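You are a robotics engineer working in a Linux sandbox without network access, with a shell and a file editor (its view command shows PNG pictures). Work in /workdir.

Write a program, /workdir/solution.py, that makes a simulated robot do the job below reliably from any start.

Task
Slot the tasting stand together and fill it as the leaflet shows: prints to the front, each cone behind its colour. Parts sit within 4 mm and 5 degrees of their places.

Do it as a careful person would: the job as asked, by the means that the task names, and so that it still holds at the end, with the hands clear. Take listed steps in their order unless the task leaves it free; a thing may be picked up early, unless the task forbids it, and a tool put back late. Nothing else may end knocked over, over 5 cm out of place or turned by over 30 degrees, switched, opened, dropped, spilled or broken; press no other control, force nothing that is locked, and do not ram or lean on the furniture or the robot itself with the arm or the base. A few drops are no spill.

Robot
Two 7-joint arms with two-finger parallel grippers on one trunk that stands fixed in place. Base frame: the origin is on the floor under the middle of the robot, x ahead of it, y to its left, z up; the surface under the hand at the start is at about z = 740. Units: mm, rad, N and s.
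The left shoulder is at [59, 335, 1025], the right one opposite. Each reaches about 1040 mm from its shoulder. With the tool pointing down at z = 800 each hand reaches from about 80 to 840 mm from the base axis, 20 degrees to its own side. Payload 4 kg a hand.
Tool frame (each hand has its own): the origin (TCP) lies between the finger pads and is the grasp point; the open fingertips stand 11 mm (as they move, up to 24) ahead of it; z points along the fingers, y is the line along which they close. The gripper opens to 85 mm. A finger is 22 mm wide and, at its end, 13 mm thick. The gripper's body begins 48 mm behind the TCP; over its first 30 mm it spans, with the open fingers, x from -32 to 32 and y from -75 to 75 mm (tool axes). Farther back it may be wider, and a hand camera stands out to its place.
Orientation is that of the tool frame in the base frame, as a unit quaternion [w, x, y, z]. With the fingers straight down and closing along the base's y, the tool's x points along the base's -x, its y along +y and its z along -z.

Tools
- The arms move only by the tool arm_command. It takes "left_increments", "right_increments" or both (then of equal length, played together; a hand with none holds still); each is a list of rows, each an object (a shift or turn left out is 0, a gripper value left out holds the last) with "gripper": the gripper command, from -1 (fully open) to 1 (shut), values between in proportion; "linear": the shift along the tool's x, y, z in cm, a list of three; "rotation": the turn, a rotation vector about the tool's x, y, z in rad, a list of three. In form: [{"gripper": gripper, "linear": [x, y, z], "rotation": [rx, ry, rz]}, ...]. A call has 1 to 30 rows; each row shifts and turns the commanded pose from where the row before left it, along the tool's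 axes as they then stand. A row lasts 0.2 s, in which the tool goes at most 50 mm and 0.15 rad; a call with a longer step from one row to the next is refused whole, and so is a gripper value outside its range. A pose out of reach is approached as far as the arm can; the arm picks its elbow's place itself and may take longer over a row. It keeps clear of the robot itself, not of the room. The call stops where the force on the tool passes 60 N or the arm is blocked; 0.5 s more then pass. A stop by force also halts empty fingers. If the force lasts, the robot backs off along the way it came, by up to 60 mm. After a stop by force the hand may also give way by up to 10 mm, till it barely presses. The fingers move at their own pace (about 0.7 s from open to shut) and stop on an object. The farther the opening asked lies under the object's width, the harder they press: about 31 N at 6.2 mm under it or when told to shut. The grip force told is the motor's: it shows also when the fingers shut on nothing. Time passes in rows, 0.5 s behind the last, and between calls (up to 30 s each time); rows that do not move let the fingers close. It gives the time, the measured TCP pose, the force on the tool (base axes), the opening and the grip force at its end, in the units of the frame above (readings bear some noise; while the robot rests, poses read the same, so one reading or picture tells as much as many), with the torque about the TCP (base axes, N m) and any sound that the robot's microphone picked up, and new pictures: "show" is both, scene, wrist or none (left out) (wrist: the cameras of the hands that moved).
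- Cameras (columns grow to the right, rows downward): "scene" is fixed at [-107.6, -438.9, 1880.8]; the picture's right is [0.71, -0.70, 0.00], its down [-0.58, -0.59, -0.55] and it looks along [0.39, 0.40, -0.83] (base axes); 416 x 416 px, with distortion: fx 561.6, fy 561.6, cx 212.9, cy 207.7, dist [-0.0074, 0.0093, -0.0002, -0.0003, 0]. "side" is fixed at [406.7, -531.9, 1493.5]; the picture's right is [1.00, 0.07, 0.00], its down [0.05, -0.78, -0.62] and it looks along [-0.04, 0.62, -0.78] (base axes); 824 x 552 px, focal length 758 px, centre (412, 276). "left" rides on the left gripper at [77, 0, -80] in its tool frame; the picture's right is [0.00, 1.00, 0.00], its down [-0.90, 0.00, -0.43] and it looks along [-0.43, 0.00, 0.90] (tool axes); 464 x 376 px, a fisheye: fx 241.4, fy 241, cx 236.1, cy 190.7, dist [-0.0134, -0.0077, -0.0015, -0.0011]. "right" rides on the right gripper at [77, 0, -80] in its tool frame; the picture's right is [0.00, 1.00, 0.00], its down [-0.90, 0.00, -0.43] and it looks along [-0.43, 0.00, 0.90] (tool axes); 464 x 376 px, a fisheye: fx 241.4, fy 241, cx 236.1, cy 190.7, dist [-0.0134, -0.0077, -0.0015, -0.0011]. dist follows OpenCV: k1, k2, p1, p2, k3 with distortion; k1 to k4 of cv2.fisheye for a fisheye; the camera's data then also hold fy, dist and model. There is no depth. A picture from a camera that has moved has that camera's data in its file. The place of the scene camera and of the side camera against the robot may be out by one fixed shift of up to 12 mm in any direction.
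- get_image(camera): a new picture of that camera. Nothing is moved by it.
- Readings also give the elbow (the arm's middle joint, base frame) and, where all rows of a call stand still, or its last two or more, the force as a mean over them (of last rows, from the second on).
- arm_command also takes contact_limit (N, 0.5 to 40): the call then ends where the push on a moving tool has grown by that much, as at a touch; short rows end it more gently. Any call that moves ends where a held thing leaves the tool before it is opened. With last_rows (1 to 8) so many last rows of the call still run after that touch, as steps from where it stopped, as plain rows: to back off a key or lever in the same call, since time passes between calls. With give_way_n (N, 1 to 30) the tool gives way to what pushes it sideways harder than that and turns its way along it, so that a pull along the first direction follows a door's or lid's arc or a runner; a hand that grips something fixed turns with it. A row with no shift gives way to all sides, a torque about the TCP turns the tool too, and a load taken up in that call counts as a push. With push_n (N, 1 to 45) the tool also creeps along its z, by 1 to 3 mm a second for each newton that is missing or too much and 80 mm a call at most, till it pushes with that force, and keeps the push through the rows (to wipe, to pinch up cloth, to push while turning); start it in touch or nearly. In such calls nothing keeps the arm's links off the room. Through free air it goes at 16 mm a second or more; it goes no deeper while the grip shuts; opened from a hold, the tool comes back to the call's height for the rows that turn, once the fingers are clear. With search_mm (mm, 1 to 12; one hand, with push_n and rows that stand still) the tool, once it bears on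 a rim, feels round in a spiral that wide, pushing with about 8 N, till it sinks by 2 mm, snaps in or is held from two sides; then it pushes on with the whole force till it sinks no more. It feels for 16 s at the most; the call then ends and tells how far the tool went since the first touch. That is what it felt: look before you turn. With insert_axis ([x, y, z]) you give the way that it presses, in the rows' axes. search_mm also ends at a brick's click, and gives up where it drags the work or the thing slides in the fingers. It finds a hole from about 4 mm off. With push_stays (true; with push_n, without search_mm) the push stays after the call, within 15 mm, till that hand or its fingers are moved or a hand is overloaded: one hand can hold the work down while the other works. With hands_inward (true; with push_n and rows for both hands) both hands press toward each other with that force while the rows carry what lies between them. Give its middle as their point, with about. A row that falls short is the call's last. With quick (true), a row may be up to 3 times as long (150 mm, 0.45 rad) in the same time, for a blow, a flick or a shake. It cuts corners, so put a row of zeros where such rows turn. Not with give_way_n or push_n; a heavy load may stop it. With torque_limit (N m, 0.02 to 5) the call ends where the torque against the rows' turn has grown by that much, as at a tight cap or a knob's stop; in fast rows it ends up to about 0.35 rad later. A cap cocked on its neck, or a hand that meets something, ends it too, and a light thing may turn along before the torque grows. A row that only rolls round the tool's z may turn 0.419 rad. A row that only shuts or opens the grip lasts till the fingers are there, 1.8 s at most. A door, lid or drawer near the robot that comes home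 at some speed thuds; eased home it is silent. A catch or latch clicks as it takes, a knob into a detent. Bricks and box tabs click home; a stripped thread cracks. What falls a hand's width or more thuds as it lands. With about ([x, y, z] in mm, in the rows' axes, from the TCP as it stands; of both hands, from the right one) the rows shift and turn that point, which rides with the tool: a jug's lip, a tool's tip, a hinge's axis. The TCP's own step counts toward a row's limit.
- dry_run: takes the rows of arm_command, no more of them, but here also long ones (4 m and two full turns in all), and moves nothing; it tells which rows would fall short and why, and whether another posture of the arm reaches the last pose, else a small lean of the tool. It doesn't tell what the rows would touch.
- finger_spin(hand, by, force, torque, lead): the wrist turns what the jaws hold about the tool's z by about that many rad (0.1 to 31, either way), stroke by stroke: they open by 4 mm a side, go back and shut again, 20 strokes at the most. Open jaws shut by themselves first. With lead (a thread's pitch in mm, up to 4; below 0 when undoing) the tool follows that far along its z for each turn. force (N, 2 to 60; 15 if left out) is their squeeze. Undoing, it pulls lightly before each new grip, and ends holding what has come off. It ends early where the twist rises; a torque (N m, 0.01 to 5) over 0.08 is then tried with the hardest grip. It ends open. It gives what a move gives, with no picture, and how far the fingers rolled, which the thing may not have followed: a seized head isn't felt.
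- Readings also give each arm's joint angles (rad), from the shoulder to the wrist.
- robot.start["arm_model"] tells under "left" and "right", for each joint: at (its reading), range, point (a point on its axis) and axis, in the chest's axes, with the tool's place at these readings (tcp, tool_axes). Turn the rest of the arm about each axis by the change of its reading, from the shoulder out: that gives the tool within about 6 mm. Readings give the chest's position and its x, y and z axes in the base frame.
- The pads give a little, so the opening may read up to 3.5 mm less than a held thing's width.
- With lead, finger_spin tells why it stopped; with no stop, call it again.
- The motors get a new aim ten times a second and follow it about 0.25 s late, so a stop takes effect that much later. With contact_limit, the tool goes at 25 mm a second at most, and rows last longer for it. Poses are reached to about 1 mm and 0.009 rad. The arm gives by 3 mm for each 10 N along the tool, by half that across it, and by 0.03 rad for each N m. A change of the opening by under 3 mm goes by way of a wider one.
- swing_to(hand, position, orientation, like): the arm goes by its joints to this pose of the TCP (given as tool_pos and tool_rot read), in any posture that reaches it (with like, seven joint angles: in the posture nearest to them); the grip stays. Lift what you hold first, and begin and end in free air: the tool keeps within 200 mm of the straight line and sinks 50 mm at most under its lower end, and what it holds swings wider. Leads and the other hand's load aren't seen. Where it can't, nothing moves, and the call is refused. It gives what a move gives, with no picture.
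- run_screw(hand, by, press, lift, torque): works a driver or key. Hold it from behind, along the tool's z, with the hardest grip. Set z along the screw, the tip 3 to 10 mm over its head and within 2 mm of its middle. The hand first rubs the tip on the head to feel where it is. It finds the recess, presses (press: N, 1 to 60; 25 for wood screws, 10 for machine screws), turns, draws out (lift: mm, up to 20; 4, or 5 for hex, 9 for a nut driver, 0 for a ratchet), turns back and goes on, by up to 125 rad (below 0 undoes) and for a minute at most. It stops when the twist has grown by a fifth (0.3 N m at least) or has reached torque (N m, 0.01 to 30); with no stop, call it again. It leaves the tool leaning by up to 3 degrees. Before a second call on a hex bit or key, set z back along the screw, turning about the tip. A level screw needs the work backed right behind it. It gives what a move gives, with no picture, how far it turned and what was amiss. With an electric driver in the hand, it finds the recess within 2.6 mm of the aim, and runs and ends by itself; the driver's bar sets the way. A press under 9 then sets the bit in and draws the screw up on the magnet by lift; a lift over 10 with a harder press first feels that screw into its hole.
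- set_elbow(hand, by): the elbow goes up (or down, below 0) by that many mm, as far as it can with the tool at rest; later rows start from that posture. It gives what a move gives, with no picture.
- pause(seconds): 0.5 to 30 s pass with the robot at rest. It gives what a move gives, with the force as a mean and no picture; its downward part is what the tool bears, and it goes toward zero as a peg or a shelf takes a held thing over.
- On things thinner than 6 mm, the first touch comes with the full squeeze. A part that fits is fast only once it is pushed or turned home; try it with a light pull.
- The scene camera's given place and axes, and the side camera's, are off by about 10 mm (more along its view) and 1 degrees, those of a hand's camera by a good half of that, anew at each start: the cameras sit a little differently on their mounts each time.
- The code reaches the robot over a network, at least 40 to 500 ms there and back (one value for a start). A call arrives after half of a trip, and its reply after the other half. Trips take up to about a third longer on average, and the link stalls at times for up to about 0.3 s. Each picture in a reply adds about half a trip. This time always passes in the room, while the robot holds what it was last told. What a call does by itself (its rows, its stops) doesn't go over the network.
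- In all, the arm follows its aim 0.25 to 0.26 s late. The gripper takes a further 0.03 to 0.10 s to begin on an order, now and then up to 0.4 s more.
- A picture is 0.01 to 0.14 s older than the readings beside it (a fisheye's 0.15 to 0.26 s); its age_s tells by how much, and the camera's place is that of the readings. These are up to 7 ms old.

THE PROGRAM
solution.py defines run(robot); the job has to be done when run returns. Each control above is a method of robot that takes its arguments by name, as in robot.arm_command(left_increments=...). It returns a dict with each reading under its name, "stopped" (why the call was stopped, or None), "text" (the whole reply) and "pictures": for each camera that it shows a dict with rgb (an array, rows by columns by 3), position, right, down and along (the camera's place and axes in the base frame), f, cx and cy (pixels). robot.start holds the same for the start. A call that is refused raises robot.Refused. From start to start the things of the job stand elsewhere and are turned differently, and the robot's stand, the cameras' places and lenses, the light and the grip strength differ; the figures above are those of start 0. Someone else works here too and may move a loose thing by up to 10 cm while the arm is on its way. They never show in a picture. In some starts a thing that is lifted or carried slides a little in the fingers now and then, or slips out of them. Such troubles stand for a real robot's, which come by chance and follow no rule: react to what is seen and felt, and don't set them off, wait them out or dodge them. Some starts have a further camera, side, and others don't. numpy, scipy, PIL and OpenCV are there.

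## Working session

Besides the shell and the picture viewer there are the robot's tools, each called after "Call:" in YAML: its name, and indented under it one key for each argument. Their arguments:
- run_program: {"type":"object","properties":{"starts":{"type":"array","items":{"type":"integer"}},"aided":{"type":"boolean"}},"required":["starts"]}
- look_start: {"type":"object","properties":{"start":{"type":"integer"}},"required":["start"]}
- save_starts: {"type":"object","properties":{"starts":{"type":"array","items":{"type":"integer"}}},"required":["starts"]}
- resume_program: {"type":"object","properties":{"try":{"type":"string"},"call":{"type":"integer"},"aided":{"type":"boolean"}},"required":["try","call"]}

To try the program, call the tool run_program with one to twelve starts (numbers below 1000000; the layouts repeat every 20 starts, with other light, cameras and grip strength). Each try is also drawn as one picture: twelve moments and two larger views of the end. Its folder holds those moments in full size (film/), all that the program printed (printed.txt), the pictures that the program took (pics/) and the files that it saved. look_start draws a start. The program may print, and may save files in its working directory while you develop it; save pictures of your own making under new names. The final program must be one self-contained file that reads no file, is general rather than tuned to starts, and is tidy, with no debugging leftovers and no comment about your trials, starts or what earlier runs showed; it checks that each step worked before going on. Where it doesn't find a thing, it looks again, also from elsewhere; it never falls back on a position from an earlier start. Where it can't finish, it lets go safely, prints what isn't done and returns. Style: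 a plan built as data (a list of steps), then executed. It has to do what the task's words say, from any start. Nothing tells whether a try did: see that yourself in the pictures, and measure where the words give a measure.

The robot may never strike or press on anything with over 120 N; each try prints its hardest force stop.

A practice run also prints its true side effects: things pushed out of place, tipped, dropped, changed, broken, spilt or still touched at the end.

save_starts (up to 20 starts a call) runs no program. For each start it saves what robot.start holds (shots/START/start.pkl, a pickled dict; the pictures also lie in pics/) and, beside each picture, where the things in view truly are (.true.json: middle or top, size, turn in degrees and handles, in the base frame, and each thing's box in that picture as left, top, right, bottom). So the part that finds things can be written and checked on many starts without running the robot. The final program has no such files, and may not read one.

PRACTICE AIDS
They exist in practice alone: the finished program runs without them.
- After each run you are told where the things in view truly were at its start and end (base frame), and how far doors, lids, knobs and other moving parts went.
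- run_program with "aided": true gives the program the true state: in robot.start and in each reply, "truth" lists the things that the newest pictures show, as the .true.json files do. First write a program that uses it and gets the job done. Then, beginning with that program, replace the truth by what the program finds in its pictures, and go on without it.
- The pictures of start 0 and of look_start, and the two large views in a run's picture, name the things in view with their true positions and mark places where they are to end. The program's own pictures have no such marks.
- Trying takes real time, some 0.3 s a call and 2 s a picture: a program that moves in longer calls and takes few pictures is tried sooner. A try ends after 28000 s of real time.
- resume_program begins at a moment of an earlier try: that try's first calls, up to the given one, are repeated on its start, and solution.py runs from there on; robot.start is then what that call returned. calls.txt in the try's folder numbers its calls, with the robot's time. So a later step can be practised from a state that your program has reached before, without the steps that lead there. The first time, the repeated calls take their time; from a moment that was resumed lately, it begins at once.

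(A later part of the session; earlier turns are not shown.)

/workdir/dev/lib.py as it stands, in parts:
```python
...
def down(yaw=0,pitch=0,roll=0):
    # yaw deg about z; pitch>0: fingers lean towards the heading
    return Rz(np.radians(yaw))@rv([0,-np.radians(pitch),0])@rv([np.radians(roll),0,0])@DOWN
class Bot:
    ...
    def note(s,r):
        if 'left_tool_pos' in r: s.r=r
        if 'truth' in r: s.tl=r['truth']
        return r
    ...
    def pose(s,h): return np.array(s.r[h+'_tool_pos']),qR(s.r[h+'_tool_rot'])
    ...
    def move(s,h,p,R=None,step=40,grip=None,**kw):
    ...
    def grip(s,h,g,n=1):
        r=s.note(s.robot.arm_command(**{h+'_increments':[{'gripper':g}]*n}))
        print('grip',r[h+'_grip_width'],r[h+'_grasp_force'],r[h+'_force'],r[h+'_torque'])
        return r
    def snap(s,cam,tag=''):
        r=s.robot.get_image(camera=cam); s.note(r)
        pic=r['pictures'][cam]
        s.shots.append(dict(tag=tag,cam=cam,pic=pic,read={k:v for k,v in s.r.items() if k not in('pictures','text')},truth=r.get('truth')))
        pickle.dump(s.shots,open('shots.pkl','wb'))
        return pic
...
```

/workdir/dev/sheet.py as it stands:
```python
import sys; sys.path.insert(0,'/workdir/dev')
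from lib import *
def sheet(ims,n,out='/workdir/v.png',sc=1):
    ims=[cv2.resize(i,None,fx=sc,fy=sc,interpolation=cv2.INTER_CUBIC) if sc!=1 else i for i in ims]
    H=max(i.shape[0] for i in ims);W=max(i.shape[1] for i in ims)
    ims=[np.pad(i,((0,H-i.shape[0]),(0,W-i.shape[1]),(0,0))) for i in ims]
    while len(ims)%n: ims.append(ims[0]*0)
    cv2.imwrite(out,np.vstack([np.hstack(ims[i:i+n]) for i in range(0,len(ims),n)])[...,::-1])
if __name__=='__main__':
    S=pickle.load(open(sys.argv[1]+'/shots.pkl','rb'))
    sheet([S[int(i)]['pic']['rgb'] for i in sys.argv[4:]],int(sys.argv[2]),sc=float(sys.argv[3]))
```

View /workdir/v.png

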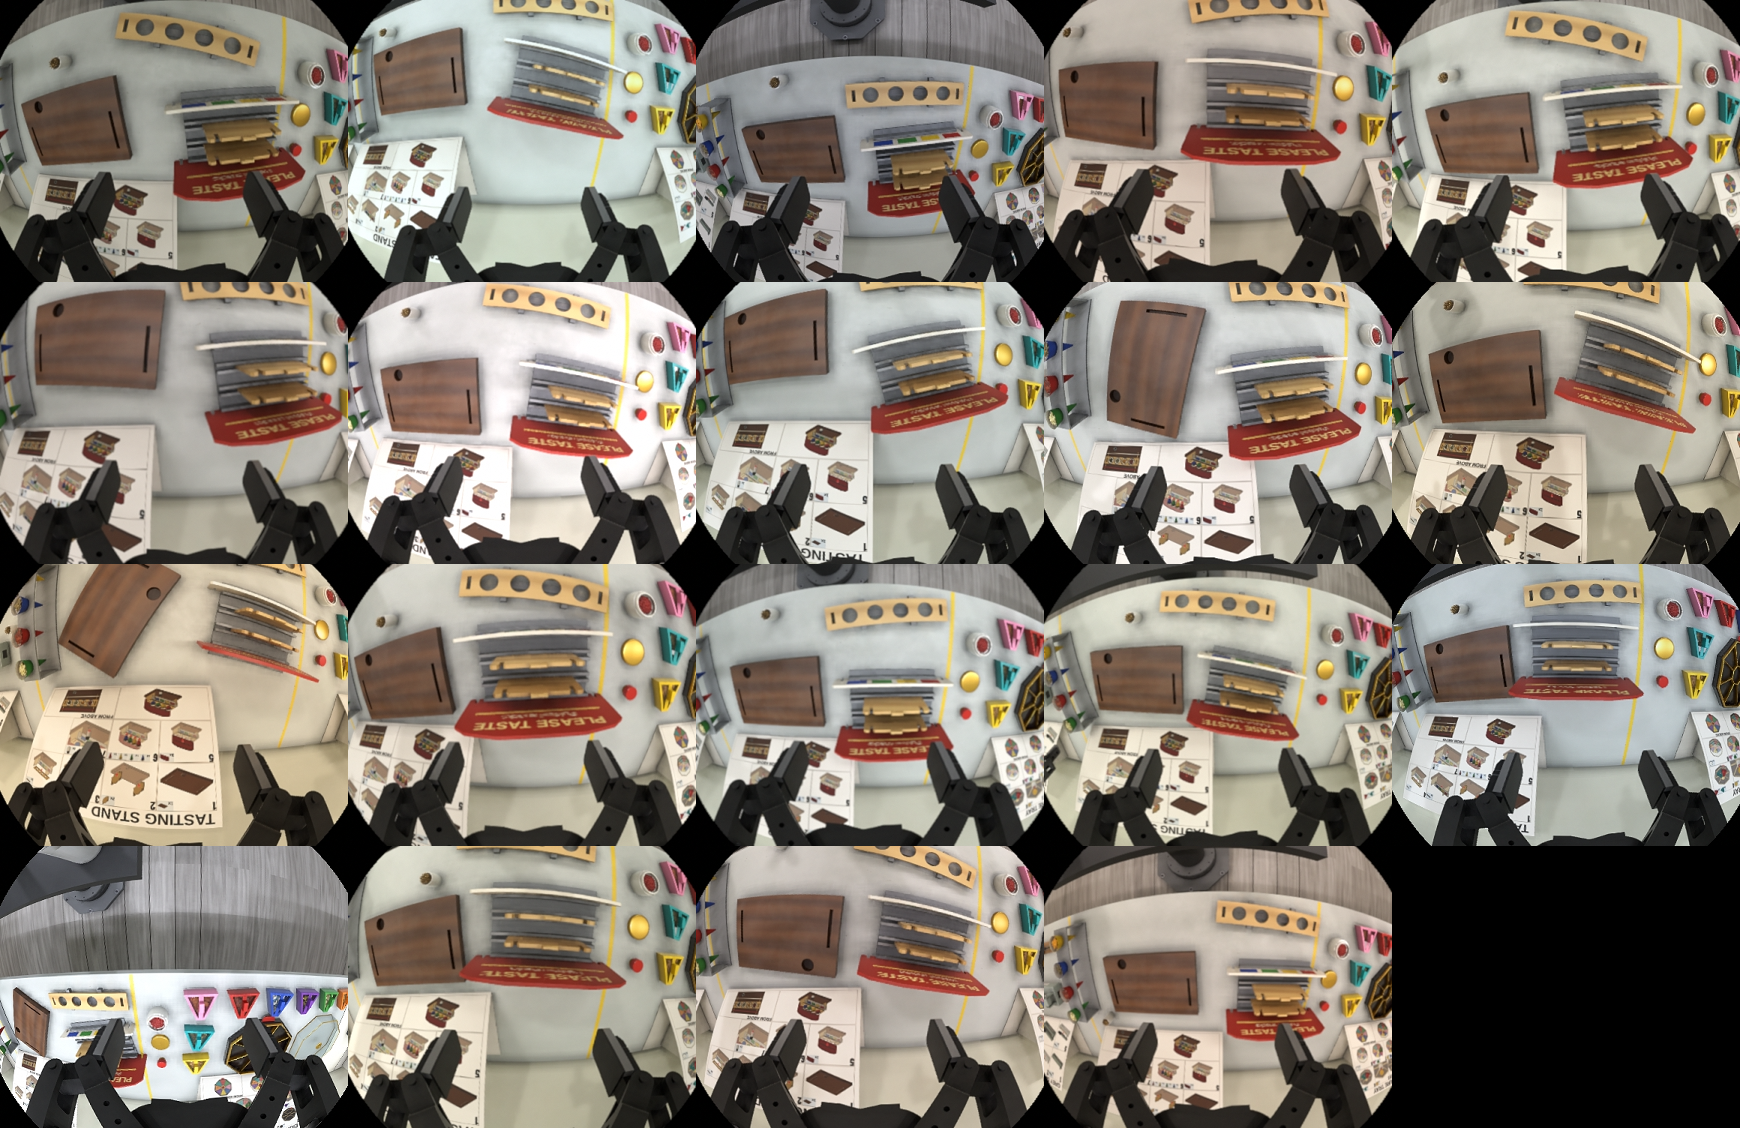

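```bash
cd /workdir; cat > dev/p1_math.py <<'E'
import math
import time

import cv2
import numpy as np
from scipy import ndimage
from scipy.spatial.transform import Rotation

# ---------------------------------------------------------------- frames (4 x 4, mm)


def frame(position=(0, 0, 0), rotation=None):
    result = np.eye(4)
    result[:3, 3] = position
    if rotation is not None:
        result[:3, :3] = rotation
    return result


def shift(x=0.0, y=0.0, z=0.0):
    return frame((x, y, z))


def rotation_matrix(vector):
    return cv2.Rodrigues(np.asarray(vector, float))[0]


def rotation_vector(matrix):
    return Rotation.from_matrix(matrix[:3, :3]).as_rotvec()


def turn(x=0.0, y=0.0, z=0.0):
    """A turn by a rotation vector given in degrees."""
    return frame(rotation=rotation_matrix(np.radians([x, y, z])))


def inverse(pose):
    return frame(-pose[:3, :3].T @ pose[:3, 3], pose[:3, :3].T)


def carry(pose, points):
    return np.asarray(points, float) @ pose[:3, :3].T + pose[:3, 3]


def from_twist(twist):
    return frame(twist[:3], rotation_matrix(twist[3:]))


def to_twist(pose):
    return np.concatenate([pose[:3, 3], rotation_vector(pose)])


def heading(pose):
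    return math.degrees(math.atan2(pose[1, 0], pose[0, 0]))


def wrap(degrees):
    return (degrees + 180.0) % 360.0 - 180.0


def gap(first, second):
    """Distance (mm) and angle (degrees) between two poses."""
    twist = to_twist(inverse(first) @ second)
    return float(np.linalg.norm(twist[:3])), math.degrees(np.linalg.norm(twist[3:]))


def unit(vectors):
    vectors = np.asarray(vectors, float)
    return vectors / (np.linalg.norm(vectors, axis=-1, keepdims=True) + 1e-12)


E
cat > dev/cal.py <<'E'
# offline: calibrate on plinth outline and measure geometry
import sys,pickle; sys.path.insert(0,'/workdir/dev')
from p1_math import *
from sheet import sheet
from lib import qR
from scipy.optimize import least_squares
np.set_printoptions(suppress=True,precision=3,linewidth=170)
def camT(p): return frame(p['position'],np.stack([p['right'],p['down'],p['along']],1))
def ortho(T):
    u,_,v=np.linalg.svd(T[:3,:3]); T=T.copy();T[:3,:3]=u@v; return T
def proj(p,C,P):
    x,y,z=np.moveaxis(carry(inverse(C),P),-1,0)
    r=np.hypot(x,y)+1e-9; t=np.arctan2(r,z);k=p['dist'];t2=t*t
    td=t*(1+t2*(k[0]+t2*(k[1]+t2*(k[2]+t2*k[3]))))
    return np.stack([p['f']*td*x/r+p['cx'],p['fy']*td*y/r+p['cy']],-1)
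def rect(p,C,T,xs,ys,res):
    a,b=np.meshgrid(np.arange(*xs,res),np.arange(*ys,res)[::-1])
    q=proj(p,C,carry(T,np.stack([a,b,a*0],-1))).astype(np.float32)
    return cv2.remap(p['rgb'],q[...,0],q[...,1],cv2.INTER_CUBIC)
def meas(p,C,P,T,L):
    q=proj(p,C,P); t=unit(proj(p,C,P+T*.5)-q); n=np.stack([t[:,1],-t[:,0]],1)
    s=np.arange(-L-1,L+1.01,.25); im=p['rgb'].astype(np.float32); pr=0
    for o in (-1,0,1):
        g=(q[:,None]+s[None,:,None]*n[:,None]+o*t[:,None]).astype(np.float32)
        pr=pr+cv2.remap(im,g[...,0],g[...,1],cv2.INTER_LINEAR)/3
    d=np.linalg.norm(ndimage.gaussian_filter1d(pr,2.5,axis=1,order=1),axis=2)*4
    d2=d.copy();d2[:,:4]=0;d2[:,-4:]=0;i=d2.argmax(1);r=np.arange(len(i))
    a,b,c=d[r,i-1],d[r,i],d[r,i+1]; off=s[i]+.25*np.clip(.5*(a-c)/(a-2*b+c-1e-9),-1,1)
    ok=(b>4)&(b>=a)&(b>=c)&(q[:,0]>8)&(q[:,0]<456)&(q[:,1]>8)&((q[:,1]<238)|((abs(q[:,0]-240)<65)&(q[:,1]<340)))&(np.hypot(q[:,0]-236,q[:,1]-190)<228)
    return q+off[:,None]*n,n,ok
def seg(a,b,n):
    a=np.array(a,float);b=np.array(b,float);t=np.linspace(.08,.92,n)[:,None]
    return a+(b-a)*t,np.tile(unit(b-a),(n,1))
def plinth(g,cam,full):
    w,d,sx,sw,y0,y1,px,py,pr=g; E=[]
    c=[(-w,-d),(w,-d),(w,d),(-w,d)]
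    for i in range(4):
        a,b=np.array(c[i]),np.array(c[(i+1)%4]); t=unit(b-a); n=np.array([t[1],-t[0]])
        z=-24 if (cam[:2]-a)@n>0 else 0
        E.append(seg([*a,z],[*b,z],30))
    if full:
        for s in(-sx,sx):
            E+=[seg([s-sw,y0,0],[s-sw,y1,0],14),seg([s+sw,y0,0],[s+sw,y1,0],14)]
            E+=[seg([s-sw/3,y,0],[s+sw/3,y,0],3) for y in(y0,y1)]
        a=np.linspace(0,2*np.pi,24,endpoint=False)
        E.append((np.stack([px+pr*np.cos(a),py+pr*np.sin(a),0*a],1),np.stack([-np.sin(a),np.cos(a),0*a],1)))
    return np.vstack([e[0] for e in E]),np.vstack([e[1] for e in E])
def calibrate(S,pose,g0,stages,free=True):
    x=np.zeros(12+4+9+4);x[16:25]=g0
    def un(x,s):
        k=0 if s['cam']=='left' else 6
        p=dict(s['pic']);p['cx']+=x[25];p['cy']+=x[26];p['f']*=1+x[27];p['fy']*=1+x[27]
        return p,ortho(camT(s['pic']))@from_twist(x[k:k+6]), pose@from_twist(np.r_[x[12:15],0,0,x[15]])
    for L,full in stages:
        M=[]
        for s in S:
            p,C,B=un(x,s); cam=(inverse(B)@C)[:3,3]; P,T=plinth(x[16:25],cam,full)
            M.append((cam,)+meas(p,C,carry(B,P),T@B[:3,:3].T,L))
        def res(x,split=False):
            o=[]
            for s,(cam,q,n,ok) in zip(S,M):
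                p,C,B=un(x,s);P,T=plinth(x[16:25],cam,full)
                o.append((((proj(p,C,carry(B,P))-q)*n).sum(1))[ok])
            if split: return o
            return np.concatenate(o+[x[:12]/np.tile([50,50,50,.1,.1,.1],2),(x[16:18]-g0[:2])*(1 if free and full else 100),(x[18:25]-g0[2:])*.01,x[25:]*(np.array([.1,.1,10,1]) if free==2 else 1e4)])
        x=least_squares(res,x,loss='cauchy',f_scale=max(.3,L/6),x_scale=np.r_[np.tile([1,1,1,.005,.005,.005],2),1,1,1,.005,np.ones(9),1,1,.01,1],max_nfev=15).x
    print('mounts',x[:12].reshape(2,6),'\nplinth',x[12:16],'geom',x[16:25],'intr',x[25:])
    print('mad',np.array([np.median(abs(r))*1.48 for r in res(x,True)]))
    return {'left':from_twist(x[:6]),'right':from_twist(x[6:12])},un(x,S[0])[2]
if __name__=='__main__':
    S=pickle.load(open('/workdir/runs/005_start0/shots.pkl','rb'))
    V=[s for s in S if s['tag']=='plinth']
    g=np.array([135,88.5,116,3.5,-17,65,73,-65,14.])
    M,B=calibrate(V,shift(402,-9,764)@turn(z=-92),g,[(12,0),(6,0),(3,0)])
    im=np.mean([rect(s['pic'],ortho(camT(s['pic']))@M[s['cam']],B,(-150,150),(-100,100),.25) for s in V[1:7]+V[8:]],0).astype(np.uint8)
    m=(im[...,0]<45).astype(np.uint8);n,l,st,c=cv2.connectedComponentsWithStats(m)
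    for i in range(1,n):
        if st[i,4]>2000: print(st[i,0]/4-150,(st[i,0]+st[i,2])/4-150,100-st[i,1]/4,100-(st[i,1]+st[i,3])/4)
    pickle.dump((M,B),open('/workdir/dev/cal0.pkl','wb'))
E
python3 dev/cal.py
```

```text
mounts [[-3.394 -5.708 -0.389  0.004 -0.005 -0.002]
 [ 2.09  -0.522  6.113 -0.003  0.004  0.006]] 
plinth [-0.592  0.44  -0.254  0.003] geom [135.     88.499 116.      3.5   -17.     65.     73.    -65.     14.   ] intr [-0. -0. -0.  0.]
mad [0.206 0.28  0.128 0.299 0.238 0.191 0.915 0.238 0.209 0.096 0.248 0.098 0.325 0.237]
-118.25 -111.75 58.25 -21.75
112.25 118.75 58.5 -21.75
56.75 84.25 -51.75 -80.0
```

```bash
cd /workdir; cat > dev/cal2.py <<'E'
from cal import *
S=pickle.load(open('/workdir/runs/005_start0/shots.pkl','rb'))
V=[s for s in S if s['tag'] in('plinth','pot')]
g=np.array([135,88.5,115.2,3.3,-21.7,58.3,70.5,-66,14.])
calibrate(V,shift(402,-9,764)@turn(z=-92),g,[(12,0),(6,0),(3,0),(2,1),(2,1)],False)
M,B=calibrate(V,shift(402,-9,764)@turn(z=-92),g,[(12,0),(6,0),(3,0),(2,1),(2,1)],2)
M,B=calibrate(V,shift(402,-9,764)@turn(z=-92),g,[(12,0),(6,0),(3,0),(2,1),(2,1)],True)
pickle.dump((M,B),open('/workdir/dev/cal0.pkl','wb'))
for s in V:
    p=s['pic'];h=s['cam'];R=qR(s['read'][h+'_tool_rot']);t=np.array(s['read'][h+'_tool_pos'])
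    print(h,np.round(R.T@(p['position']-t),2),end='; ')
E
cd dev; python3 cal2.py
```

```text
mounts [[-3.873 -6.052 -0.597  0.003 -0.003 -0.006]
 [ 1.776 -0.218  5.798 -0.003  0.005  0.001]] 
plinth [-0.624  0.469  0.03   0.008] geom [135.     88.5   115.093   3.327 -22.103  58.87   69.946 -65.707  14.68 ] intr [-0. -0.  0.  0.]
mad [0.223 0.288 0.131 0.355 0.249 0.192 1.081 0.21  0.232 0.112 0.258 0.13  0.224 0.256 0.162 0.184]
mounts [[-3.982 -6.524 -0.087  0.013 -0.005 -0.007]
 [ 1.63  -0.654  6.292  0.007  0.004  0.001]] 
plinth [-0.595  0.431  0.02   0.008] geom [135.106  88.511 115.158   3.332 -22.065  58.965  69.947 -65.707  14.694] intr [-0.53  -2.696 -0.002  0.   ]
mad [0.215 0.273 0.132 0.319 0.238 0.182 1.072 0.209 0.24  0.112 0.246 0.15  0.232 0.24  0.153 0.239]
mounts [[-3.873 -6.135 -0.713  0.003 -0.003 -0.006]
 [ 1.726 -0.199  5.699 -0.002  0.005  0.001]] 
plinth [-0.609  0.451 -0.031  0.008] geom [135.117  88.543 115.178   3.33  -22.103  58.898  69.986 -65.74   14.691] intr [-0. -0. -0.  0.]
mad [0.204 0.301 0.133 0.351 0.249 0.19  1.031 0.21  0.242 0.098 0.256 0.126 0.243 0.279 0.184 0.193]
left [ 76.64   0.55 -79.65]; left [ 76.84  -0.01 -79.05]; left [ 76.79  -0.41 -79.02]; left [ 75.58  -0.68 -79.02]; left [ 76.82  -0.22 -79.8 ]; left [ 76.8   -0.26 -79.8 ]; left [ 77.24  -0.34 -79.21]; right [ 76.44   0.56 -80.95]; right [ 77.17   0.69 -80.85]; right [ 77.3    0.03 -80.66]; right [ 78.05  -0.61 -80.54]; right [ 77.83  -0.82 -81.02]; right [ 76.96  -0.78 -81.05]; right [ 77.48   1.04 -80.57]; right [ 76.45  -0.06 -80.79]; right [ 76.27   0.41 -80.57]; 
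```

```bash
cd /workdir; cat > solution.py <<'E'
import sys; sys.path.insert(0,'/workdir/dev')
from lib import *
import builtins
def run(robot):
    b=Bot(robot); TL=b.tl; T={t['name']:np.array(t['centre']) for t in b.tl}
    log=open('log.txt','w'); import lib; pr=lambda *a: builtins.print(*a,file=log,flush=True); lib.print=pr
    def rest(h,n=1):
        for i in range(n):
            b.note(robot.pause(seconds=0.5)); pr('  rest',b.r['time_s'],b.r[h+'_tool_pos'],b.r[h+'_tool_rot'],b.r[h+'_force'],b.r[h+'_torque'])
    b.move('right',[400,-250,1000],down(0)); rest('right',4)
    for i in range(3):
        b.note(robot.arm_command(right_increments=[{}])); pr('zero',b.r['time_s'],b.r['right_tool_pos'])
    for i in range(3):
        b.note(robot.arm_command(right_increments=[{'linear':[0,0.05,0]}])); pr('half mm',b.r['time_s'],b.r['right_tool_pos']); rest('right',2)
    for g in (0,0.3,0.6,0.8,0.9,1,-1):
        b.grip('right',g); rest('right'); b.snap('right','fingers')
    parts=[(TL[1],848),(TL[3],797),(TL[4],880)]
    for k,(t,z) in enumerate(parts):
        c=np.array(t['centre']); R=down(t['yaw']+180)
        b.move('left',[*c[:2],1000],R,grip=0.35); rest('left'); b.snap('left','above')
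        b.move('left',[*c[:2],z+40],R); b.move('left',[*c[:2],z],R,contact_limit=8); rest('left'); b.snap('left','pre')
        b.grip('left',1); rest('left'); b.snap('left','held')
        b.move('left',[*c[:2],z+30],R,step=10); b.move('left',[*c[:2],z+170],R); rest('left')
        h=z-t['centre'][2]
        b.move('left',[420,60,z+170],down(0)); b.move('left',[420,60,940+h],down(0));rest('left'); b.snap('left','show')
        for dx in (0,-70,70):
            Rr=down(90,50); al=Rr@np.array([-0.431,0,0.902]); cc=np.array([420+dx,60,940])-al*(150 if k==0 else 175)
            b.move('right',cc-Rr@np.array([77,0,-80.]),Rr); rest('right',2); b.snap('right','show')
        b.snap('side','side')
        b.move('right',[400,-250,1000],down(45))
        b.move('left',[420,60,z+170],down(0))
        b.move('left',[*c[:2],z+170],R);b.move('left',[*c[:2],z+40],R); rest('left'); b.move('left',[*c[:2],z],R,contact_limit=6); b.grip('left',0.35); b.move('left',[*c[:2],1000],R)
E
```

```text
(no output)
```

Call:
run_program:
  starts: [0]
  aided: true

```text
start 0: the program ran to its end; ended at 224 s after 152 calls; force stops 0; side effects: none; picture: runs/006_start0/film.png
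truly, at the start (base frame, mm): stand plinth middle [402.0, -9.0, 752.0], turned -92.0 degrees; side board middle [446.0, 304.0, 795.0], turned -75.0 degrees; side board middle [487.0, 315.0, 795.0], turned -75.0 degrees; label rail middle [406.0, 293.0, 771.0], turned -75.0 degrees; sign board middle [528.0, 326.0, 813.0], turned -75.0 degrees; cone shelf middle [260.0, 316.0, 757.0], turned -86.0 degrees; red sample cone middle [451.0, -218.0, 806.0], turned -83.0 degrees; yellow sample cone middle [300.0, -237.0, 806.0], turned -83.0 degrees; green sample cone middle [526.0, -209.0, 806.0], turned -83.0 degrees; blue sample cone middle [375.0, -227.0, 806.0], turned -83.0 degrees; toothpick pot middle [529.0, -5.0, 769.0], turned -116.0 degrees; cone carrier middle [413.0, -223.0, 782.0], turned -83.0 degrees; board rest middle [467.0, 310.0, 752.0], turned -75.0 degrees; leaflet middle [697.0, -14.0, 873.0], turned -92.0 degrees; shelf rest middle [260.0, 316.0, 747.0], turned -86.0 degrees; cover knob middle [506.0, 500.0, 753.0], turned 90.0 degrees
truly, at the end (base frame, mm): stand plinth middle [402.0, -9.0, 752.0], turned -92.0 degrees; side board middle [447.0, 302.0, 795.0], turned -75.0 degrees; side board middle [487.0, 315.0, 795.0], turned -75.0 degrees; label rail middle [406.0, 293.0, 771.0], turned -75.0 degrees; sign board middle [528.0, 324.0, 813.0], turned -75.0 degrees; cone shelf middle [260.0, 316.0, 757.0], turned -86.0 degrees; red sample cone middle [451.0, -218.0, 806.0], turned -83.0 degrees; yellow sample cone middle [300.0, -237.0, 806.0], turned -83.0 degrees; green sample cone middle [526.0, -209.0, 806.0], turned -83.0 degrees; blue sample cone middle [375.0, -227.0, 806.0], turned -83.0 degrees; toothpick pot middle [529.0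, -5.0, 769.0], turned -116.0 degrees; cone carrier middle [413.0, -223.0, 782.0], turned -83.0 degrees; board rest middle [467.0, 310.0, 752.0], turned -75.0 degrees; cover knob middle [506.0, 500.0, 753.0], turned 90.0 degrees; jar lid middle [421.0, 500.0, 746.0], turned 90.0 degrees; thumb nut middle [466.0, -494.0, 803.0], turned -90.0 degrees
```

```bash
cd /workdir; head -62 runs/006_start0/log.txt | cut -c1-125 | awk 'NR<=16 || NR>=18 && NR%2==0 || NR>30' | cut -c1-118; python3 dev/sheet.py runs/006_start0 4 0.9 4 8 9 10 12 17 19 20 25 27 28 29
```

```text
right to [ 400 -250 1000] err [ 2.1  0.3 -0.6] [ 0.002 -0.006  0.   ] F [-0.2, 0.5, 0.9] w 85.3 q [-0.527, 0.265, -0.9
  rest 2.9 [402.6, -249.5, 999.2] [0.0, 0.0, 1.0, 0.0] [0.0, -1.0, 0.2] [-0.02, 0.02, -0.03]
  rest 4.3 [402.6, -249.5, 999.2] [0.001, 0.0, 1.0, 0.0] [-0.2, 0.1, -0.3] [0.0, 0.01, 0.0]
  rest 5.7 [402.6, -249.5, 999.2] [0.001, 0.0, 1.0, 0.0] [-0.4, 0.4, -0.3] [0.03, 0.04, -0.02]
  rest 7.1 [402.6, -249.5, 999.2] [0.001, 0.0, 1.0, 0.0] [-0.6, 0.6, 0.2] [0.0, 0.01, 0.0]
zero 8.2 [402.6, -249.5, 999.2]
zero 9.3 [402.6, -249.5, 999.2]
zero 10.4 [402.6, -249.5, 999.2]
half mm 11.5 [402.0, -248.7, 1000.2]
  rest 12.9 [402.0, -248.7, 1000.0] [0.001, 0.0, 1.0, 0.0] [0.1, 0.1, -1.2] [0.0, -0.02, 0.01]
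  rest 14.3 [402.0, -248.7, 1000.1] [0.001, 0.0, 1.0, 0.0] [0.7, 0.0, -0.5] [0.01, -0.02, -0.04]
half mm 15.4 [401.0, -248.9, 999.9]
  rest 16.8 [401.0, -248.8, 999.8] [0.001, 0.0, 1.0, 0.0] [-0.5, 0.1, 0.4] [0.01, 0.01, 0.0]
  rest 18.1 [401.0, -248.8, 999.8] [0.001, 0.0, 1.0, 0.0] [-0.1, -0.9, 0.9] [0.0, 0.01, -0.02]
half mm 19.2 [400.6, -247.8, 999.9]
  rest 20.6 [400.6, -247.9, 1000.0] [0.001, 0.0, 1.0, 0.0] [0.9, 0.2, 0.2] [-0.02, -0.01, 0.01]
grip 42.6 0.0 [0.2, -0.6, -0.6] [-0.02, 0.01, 0.01]
grip 29.6 0.1 [-1.0, -0.5, 0.1] [0.02, -0.02, 0.0]
grip 17.5 0.0 [-0.5, 0.2, 0.7] [0.03, 0.02, 0.0]
grip 9.2 0.0 [-0.1, -0.5, -0.1] [-0.01, 0.02, 0.0]
grip 4.7 0.0 [0.1, -0.1, 0.3] [0.0, -0.01, -0.01]
grip 0.0 25.2 [-0.4, -0.2, 0.1] [0.01, -0.01, 0.03]
grip 85.3 0.1 [-0.1, 0.4, -0.2] [0.0, 0.03, 0.0]
  rest 45.4 [400.8, -247.9, 999.6] [0.001, 0.0, 1.0, 0.0] [-0.2, -0.3, -0.2] [0.01, 0.02, -0.03]
left to [ 446.  304. 1000.] err [ 0.5 -0.3  1.1] [-0.001 -0.002 -0.001] F [-0.6, -0.4, 0.3] w 27.6 q [-0.157, 0.25, -0
  rest 51.1 [446.5, 303.8, 1000.9] [0.0, 0.792, -0.61, 0.0] [0.1, -0.6, -0.1] [0.0, 0.0, 0.01]
left to [446. 304. 888.] err [ 1.4 -3.3  0.8] [-0.     0.003 -0.004] F [-0.1, -1.1, 0.2] w 27.6 q [-0.12, 0.407, -0.25
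left to [446. 304. 848.] err [-2.4  1.1 -0.1] [-0.002  0.001  0.005] F [0.7, 0.8, -0.2] w 27.6 q [-0.113, 0.476, -0.23
  rest 57.1 [443.8, 305.1, 847.9] [0.001, 0.795, -0.607, 0.0] [1.0, -0.7, 0.4] [0.02, 0.01, -0.03]
grip 5.8 29.6 [1.7, 0.2, -0.8] [0.03, -0.18, -0.01]
  rest 61.0 [443.7, 305.3, 847.9] [-0.002, 0.794, -0.607, 0.002] [0.5, 0.6, 0.6] [0.01, -0.12, -0.04]
left to [446. 304. 878.] err [ 0.9  1.9 -1. ] [ 0.    -0.003  0.005] F [0.6, 0.3, -0.2] w 5.8 q [-0.129, 0.424, -0.253
left to [ 446.  304. 1018.] err [-0.3  3.8 -0.5] [ 0.004  0.005 -0.005] F [0.6, -0.3, -0.8] w 5.8 q [-0.171, 0.237, -0
  rest 66.4 [446.0, 307.4, 1017.2] [0.0, 0.792, -0.611, -0.003] [0.2, -0.6, -0.4] [0.0, -0.02, -0.01]
left to [ 420   60 1018] err [ 2.6 -2.4  1.8] [-0.002  0.002  0.002] F [0.1, -0.1, -0.5] w 5.8 q [0.164, 0.468, -0.74,
left to [420.  60. 993.] err [-2.3  0.  -0.3] [-0.002  0.     0.006] F [-0.7, 0.7, -0.4] w 5.8 q [0.161, 0.476, -0.733
  rest 72.5 [417.6, 59.9, 993.1] [0.0, -0.002, 1.0, -0.001] [0.3, -0.4, -1.4] [-0.02, 0.02, 0.01]
right to [420.   25.6 985. ] err [-1.2 -1.3  0.3] [0.002 0.004 0.001] F [-0.4, 0.2, 0.8] w 85.3 q [-0.386, 1.501, -2.0
  rest 78.4 [418.7, 23.9, 985.4] [0.297, -0.64, 0.642, 0.3] [0.0, 0.6, 0.1] [-0.02, 0.01, 0.02]
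  rest 79.8 [418.7, 23.9, 985.3] [0.297, -0.64, 0.642, 0.3] [0.8, 0.1, -0.1] [0.01, -0.02, 0.04]
right to [350.   25.6 985. ] err [11.4 -0.6  1.5] [ 0.005  0.003 -0.03 ] F [25.7, -1.1, -3.3] w 85.6 q [-0.389, 1.428,
  rest 83.1 [361.4, 25.1, 986.5] [0.302, -0.631, 0.649, 0.299] [25.7, -0.2, -3.9] [0.02, 0.48, 0.02]
  rest 84.5 [361.4, 25.0, 986.5] [0.302, -0.631, 0.649, 0.299] [25.5, -1.2, -2.9] [0.02, 0.45, -0.01]
right to [490.   25.6 985. ] err [-55.6   1.4   0.3] [-0.004 -0.002  0.013] F [0.1, -0.5, 0.0] w 85.1 q [-0.124, 1.796
  rest 88.9 [434.4, 26.9, 985.3] [-0.296, 0.646, -0.637, -0.299] [-0.1, -0.1, 0.2] [0.04, 0.01, -0.01]
  rest 90.3 [434.4, 26.9, 985.3] [-0.296, 0.646, -0.637, -0.299] [0.0, -0.2, -0.3] [-0.01, 0.01, 0.03]
right to [ 400 -250 1000] err [ 1.2  1.  -1.1] [ 0.001 -0.002 -0.004] F [-0.7, -0.1, -0.9] w 85.1 q [-0.607, 1.068, -1
left to [ 420   60 1018] err [-0.9  1.7 -1.7] [ 0.004  0.004 -0.002] F [-0.4, 1.0, -1.5] w 5.8 q [0.157, 0.463, -0.744
left to [ 446.  304. 1018.] err [ 2.2 -2.9 -0.8] [-0.004 -0.005  0.005] F [-1.1, 0.2, -0.3] w 5.8 q [-0.166, 0.237, -0
left to [446. 304. 888.] err [-0.8 -0.1  1.1] [-0.002  0.001  0.002] F [-0.1, -0.2, 0.3] w 5.8 q [-0.138, 0.403, -0.26
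  rest 102.2 [445.1, 303.9, 889.5] [0.001, 0.794, -0.608, 0.0] [-0.6, 0.0, -0.2] [0.02, 0.03, 0.02]
STOP stopped in row 2 (left hand): the force on the tool changed by as much as was asked; the commanded pose now lies 
left to [446. 304. 848.] err [-2.4 -1.  17.7] [-0.002  0.001  0.002] F [-0.3, -0.1, 1.0] w 5.8 q [-0.126, 0.443, -0.25
grip 27.9 0.1 [-0.7, 0.7, 0.7] [0.0, 0.03, 0.03]
left to [ 446.  304. 1000.] err [-0.3 -4.2 -0.2] [ 0.005 -0.004 -0.001] F [0.7, -1.0, 0.1] w 27.9 q [-0.157, 0.25, -0.
```

View /workdir/v.png

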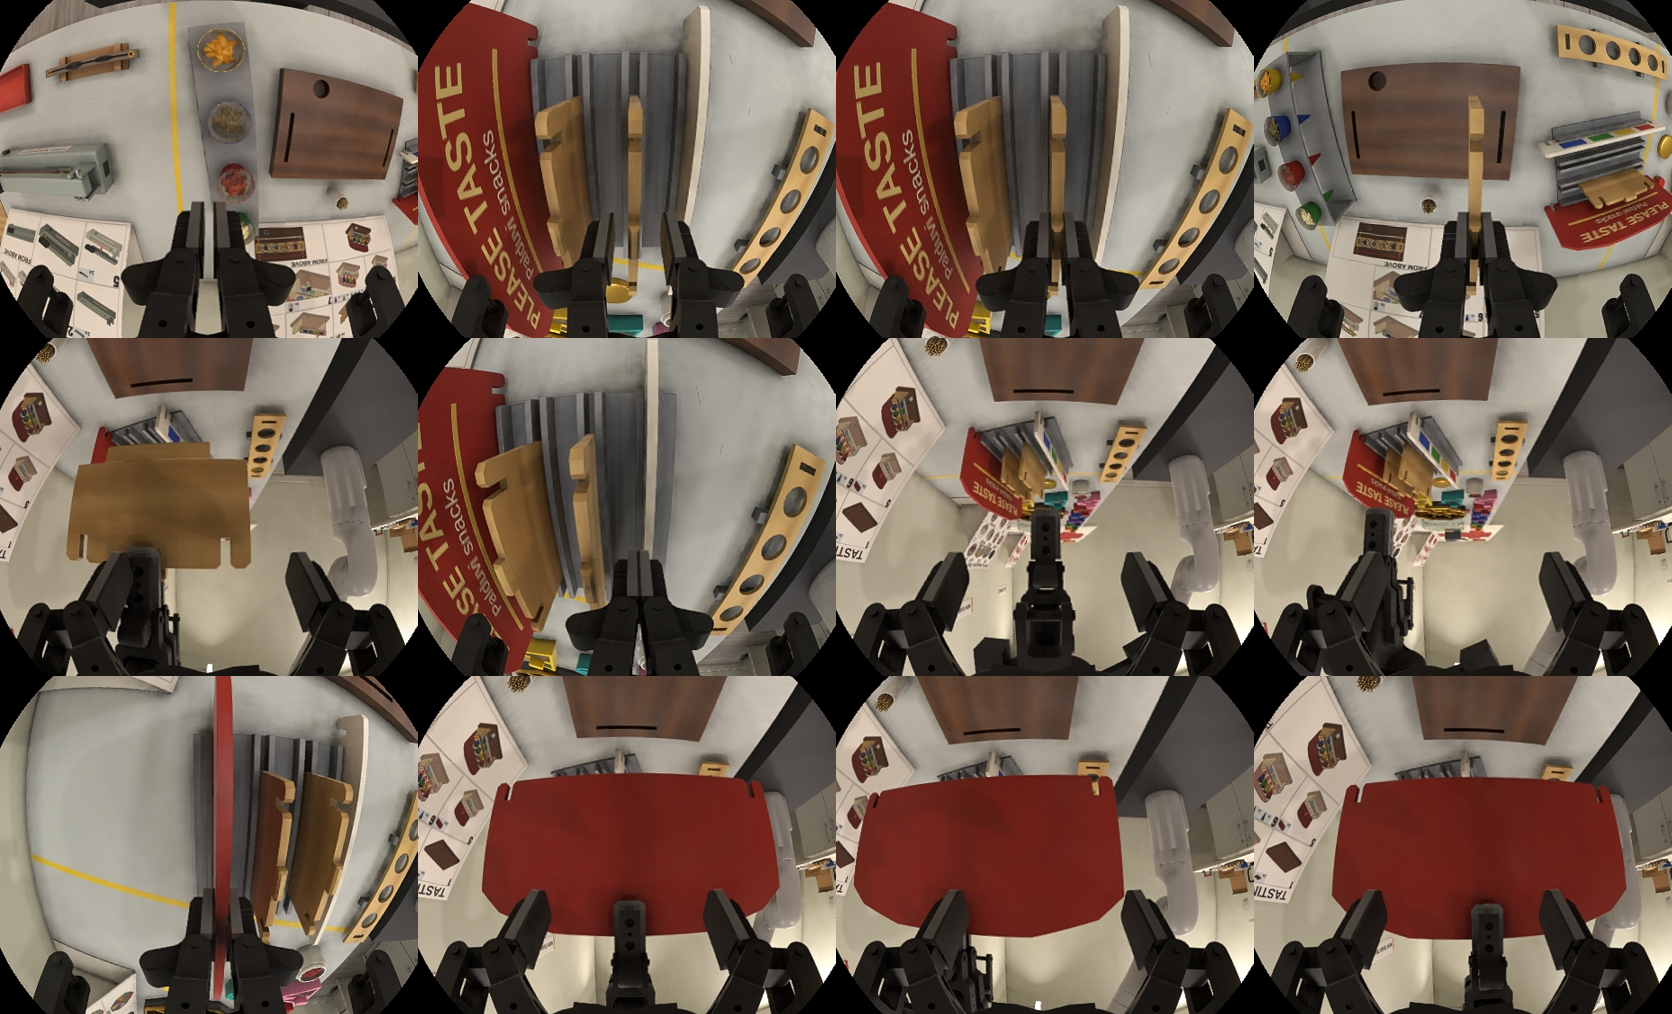

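```bash
cd /workdir; grep -n STOP runs/006_start0/log.txt | cut -c1-300; sed -n 66,72p runs/006_start0/log.txt | cut -c1-100; cat > dev/geo.py <<'E'
from cal import *
M,B=pickle.load(open('/workdir/dev/cal0.pkl','rb'))
S=pickle.load(open('/workdir/runs/006_start0/shots.pkl','rb'))
S5=pickle.load(open('/workdir/runs/005_start0/shots.pkl','rb'))
MO=frame((77,0,-80),np.array([[0,1,0],[-.9027,0,-.4302],[-.4302,0,.9027]]).T)
def C(s): return ortho(camT(s['pic']))@M[s['cam']]
def grid(im,xs,ys,res,step=10):
    im=im.copy()
    for x in range(int(np.ceil(xs[0]/step))*step,xs[1],step):
        c=int((x-xs[0])/res); im[::3,c]=(0,255,255); cv2.putText(im,str(x),(c-8,10),0,.35,(255,255,0))
    for y in range(int(np.ceil(ys[0]/step))*step,ys[1],step):
        r=im.shape[0]-1-int((y-ys[0])/res); im[r,::3]=(0,255,255); cv2.putText(im,str(y),(0,r),0,.35,(255,255,0))
    return im
def held(i,j):
    tool=ortho(camT(S[j]['pic']))@inverse(MO)
    return tool@shift(y=-3)@frame(rotation=np.array([[1,0,0],[0,0,-1],[0,1,0]]).T)
if __name__=='__main__':
    a=grid(rect(S[11]['pic'],C(S[11]),held(11,10),(-80,80),(-115,10),.16),(-80,80),(-115,10),.16)
    b=grid(rect(S[27]['pic'],C(S[27]),held(27,26),(-145,145),(-150,10),.2),(-145,145),(-150,10),.2)
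    cv2.imwrite('/workdir/v.png',np.vstack([np.pad(a,((0,0),(0,b.shape[1]-a.shape[1]),(0,0))),b])[...,::-1])
E
cd dev; python3 geo.py
```

```text
59:STOP stopped in row 2 (left hand): the force on the tool changed by as much as was asked; the commanded pose now lies on the row's line, as far along as the tool got
66:STOP stopped in row 1 (left hand): the force on the tool changed by as much as was asked; the commanded pose now lies on the row's line, as far along as the tool got
91:STOP stopped in row 2 (left hand): the force on the tool changed by as much as was asked; the commanded pose now lies on the row's line, as far along as the tool got
STOP stopped in row 1 (left hand): the force on the tool changed by as much as was asked; the comman
left to [406. 293. 797.] err [-1.   0.7 38.1] [ 0.006 -0.012  0.002] F [0.0, 0.8, -0.2] w 27.9 q [-0
  rest 116.0 [405.1, 293.6, 835.1] [-0.005, 0.794, -0.608, 0.002] [-0.6, -0.2, 0.2] [-0.02, 0.02, 0.
grip 0.0 25.3 [3.8, 2.0, 11.2] [0.08, -0.25, 0.1]
  rest 119.5 [409.4, 293.9, 840.8] [-0.01, 0.793, -0.609, 0.007] [4.6, 1.7, 10.8] [0.1, -0.24, 0.02]
left to [406. 293. 827.] err [ 4.   0.7 13.3] [ 0.007 -0.033  0.002] F [0.2, 1.0, 37.2] w 0.0 q [-0.
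left to [406. 293. 967.] err [  0.6   2.3 -17.3] [-0.014  0.051 -0.001] F [-0.1, -0.3, 0.7] w 0.0 q 
```

View /workdir/v.png

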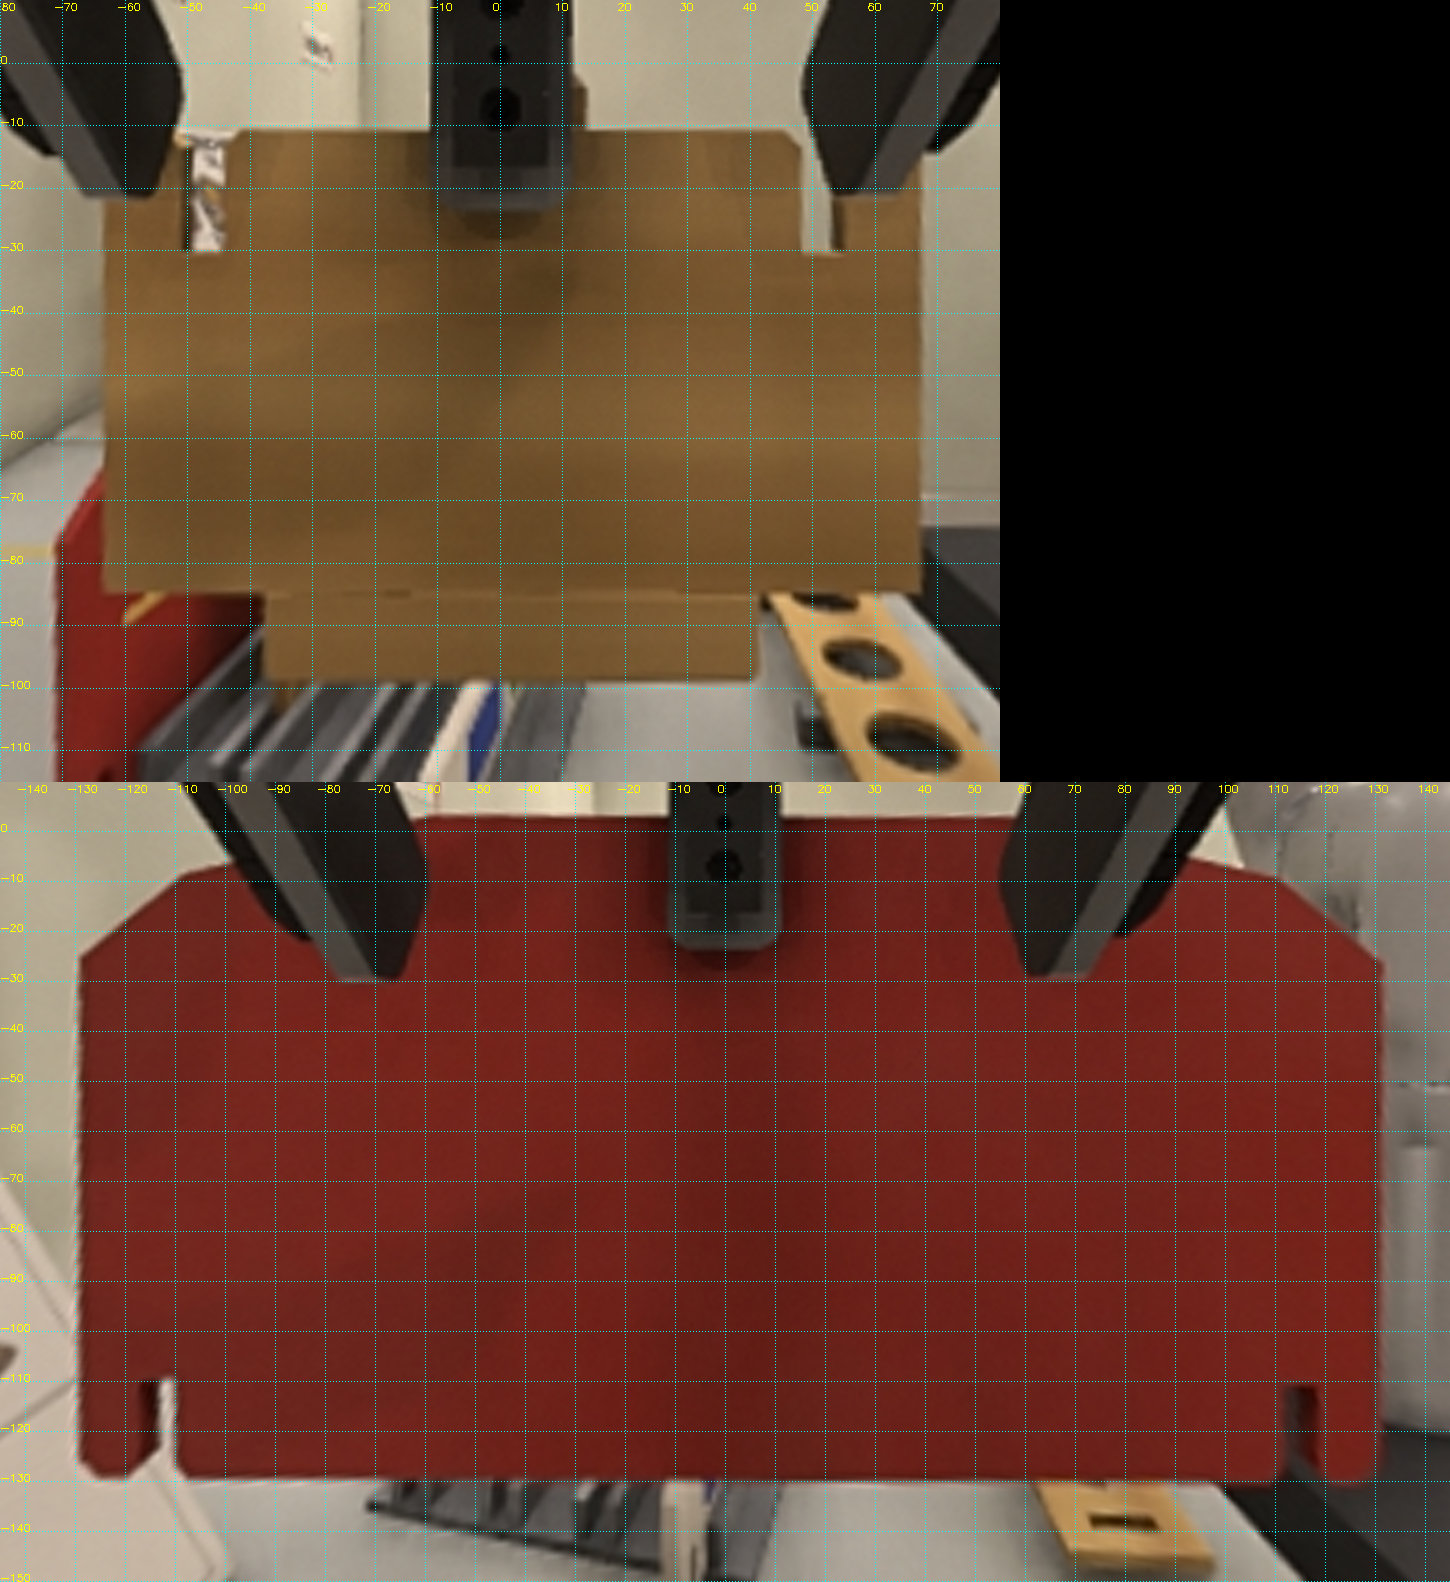

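```bash
cd /workdir; cat > solution.py <<'E'
import sys; sys.path.insert(0,'/workdir/dev')
from lib import *
import builtins
def run(robot):
    b=Bot(robot); TL=b.tl; T={t['name']:np.array(t['centre']) for t in b.tl}
    log=open('log.txt','w'); import lib; pr=lambda *a: builtins.print(*a,file=log,flush=True); lib.print=pr
    D=[]
    def rest(h): b.note(robot.pause(seconds=0.5))
    def rec(tag,rows,**kw):
        r=b.note(robot.arm_command(left_increments=rows,**kw)); D.append((tag,rows,{k:v for k,v in r.items() if k not in('truth','pictures')}))
    Z=[{},{}]
    rec('0',Z)
    for i in range(12): rec('tiny',[{'linear':[0,0,0.001]}]+Z)
    for i in range(12): rec('down1',[{'linear':[0,0,0.1]}]+Z)
    for i in range(12): rec('ypm',[{'linear':[0,0.1*(-1)**i,0]}]+Z)
    for i in range(12): rec('zpm20',[{'linear':[0,0,-2*(-1)**i]}]+Z)
    for i in range(8): rec('zpm20slow',[{'linear':[0,0,-.2*(-1)**i]}]*10+Z)
    for i in range(8): rec('cl',[{'linear':[0,0,-.5*(-1)**i]}]*2+Z,contact_limit=10)
    for i in range(6): rec('rot',[{'rotation':[0,0,.01*(-1)**i]}]+Z)
    pickle.dump(D,open('D.pkl','wb'))
    b.move('right',[400,-300,1000],down(45))
    Rr=down(90,55); al=Rr@np.array([-0.431,0,0.902])
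    b.move('left',[420,120,940],down(90))
    cc=np.array([420,120,990])-al*[0,1,0]*260
    b.move('right',cc-Rr@np.array([77,0,-80.]),Rr); rest('right')
    for g in (-1,-0.15,0.3,0.6,1):
        b.grip('left',g); rest('left'); b.snap('left','f'); b.snap('right','g')
    b.move('left',[420,120,940],down(0)); rest('left'); b.snap('left','f'); b.snap('right','g')
    t=TL[3];z=812;c=np.array(t['centre']); R=down(t['yaw']+180)
    b.move('left',[420,120,1000],down(0));b.move('left',[*c[:2],1000],R,grip=0.6)
    b.move('left',[*c[:2],z+40],R); rest('left'); b.move('left',[*c[:2],z],R,contact_limit=8); rest('left'); b.snap('left','pre')
    b.grip('left',1); rest('left'); b.snap('left','held')
    b.move('left',[*c[:2],z+30],R,step=10); b.move('left',[*c[:2],z+200],R)
    b.move('left',[420,60,z+200],down(180)); b.move('left',[420,60,980],down(180));rest('left'); b.snap('left','show')
    rest('right'); b.snap('right','show')
    b.move('left',[420,60,980],down(0));rest('left'); b.snap('left','show');b.snap('right','show')
E
```

```text
(no output)
```

Call:
run_program:
  starts: [0]
  aided: true

```text
start 0: the program ran to its end; ended at 192 s after 121 calls; force stops 0; side effects: none; picture: runs/007_start0/film.png
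truly, at the start (base frame, mm): stand plinth middle [402.0, -9.0, 752.0], turned -92.0 degrees; side board middle [446.0, 304.0, 795.0], turned -75.0 degrees; side board middle [487.0, 315.0, 795.0], turned -75.0 degrees; label rail middle [406.0, 293.0, 771.0], turned -75.0 degrees; sign board middle [528.0, 326.0, 813.0], turned -75.0 degrees; cone shelf middle [260.0, 316.0, 757.0], turned -86.0 degrees; red sample cone middle [451.0, -218.0, 806.0], turned -83.0 degrees; yellow sample cone middle [300.0, -237.0, 806.0], turned -83.0 degrees; green sample cone middle [526.0, -209.0, 806.0], turned -83.0 degrees; blue sample cone middle [375.0, -227.0, 806.0], turned -83.0 degrees; toothpick pot middle [529.0, -5.0, 769.0], turned -116.0 degrees; cone carrier middle [413.0, -223.0, 782.0], turned -83.0 degrees; board rest middle [467.0, 310.0, 752.0], turned -75.0 degrees; leaflet middle [697.0, -14.0, 873.0], turned -92.0 degrees; shelf rest middle [260.0, 316.0, 747.0], turned -86.0 degrees; cover knob middle [506.0, 500.0, 753.0], turned 90.0 degrees
truly, at the end (base frame, mm): stand plinth middle [402.0, -9.0, 752.0], turned -92.0 degrees; side board middle [449.0, 304.0, 795.0], turned -75.0 degrees; side board middle [487.0, 315.0, 795.0], turned -75.0 degrees; label rail middle [406.0, 293.0, 771.0], turned -75.0 degrees; sign board middle [527.0, 326.0, 813.0], turned -75.0 degrees; cone shelf middle [260.0, 316.0, 757.0], turned -86.0 degrees; red sample cone middle [451.0, -218.0, 806.0], turned -83.0 degrees; yellow sample cone middle [300.0, -237.0, 806.0], turned -83.0 degrees; green sample cone middle [526.0, -209.0, 806.0], turned -83.0 degrees; blue sample cone middle [375.0, -227.0, 806.0], turned -83.0 degrees; toothpick pot middle [529.0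, -5.0, 769.0], turned -116.0 degrees; cone carrier middle [413.0, -223.0, 782.0], turned -83.0 degrees; leaflet middle [697.0, -14.0, 873.0], turned -92.0 degrees; board rest middle [467.0, 310.0, 752.0], turned -75.0 degrees; shelf rest middle [260.0, 316.0, 747.0], turned -86.0 degrees
```

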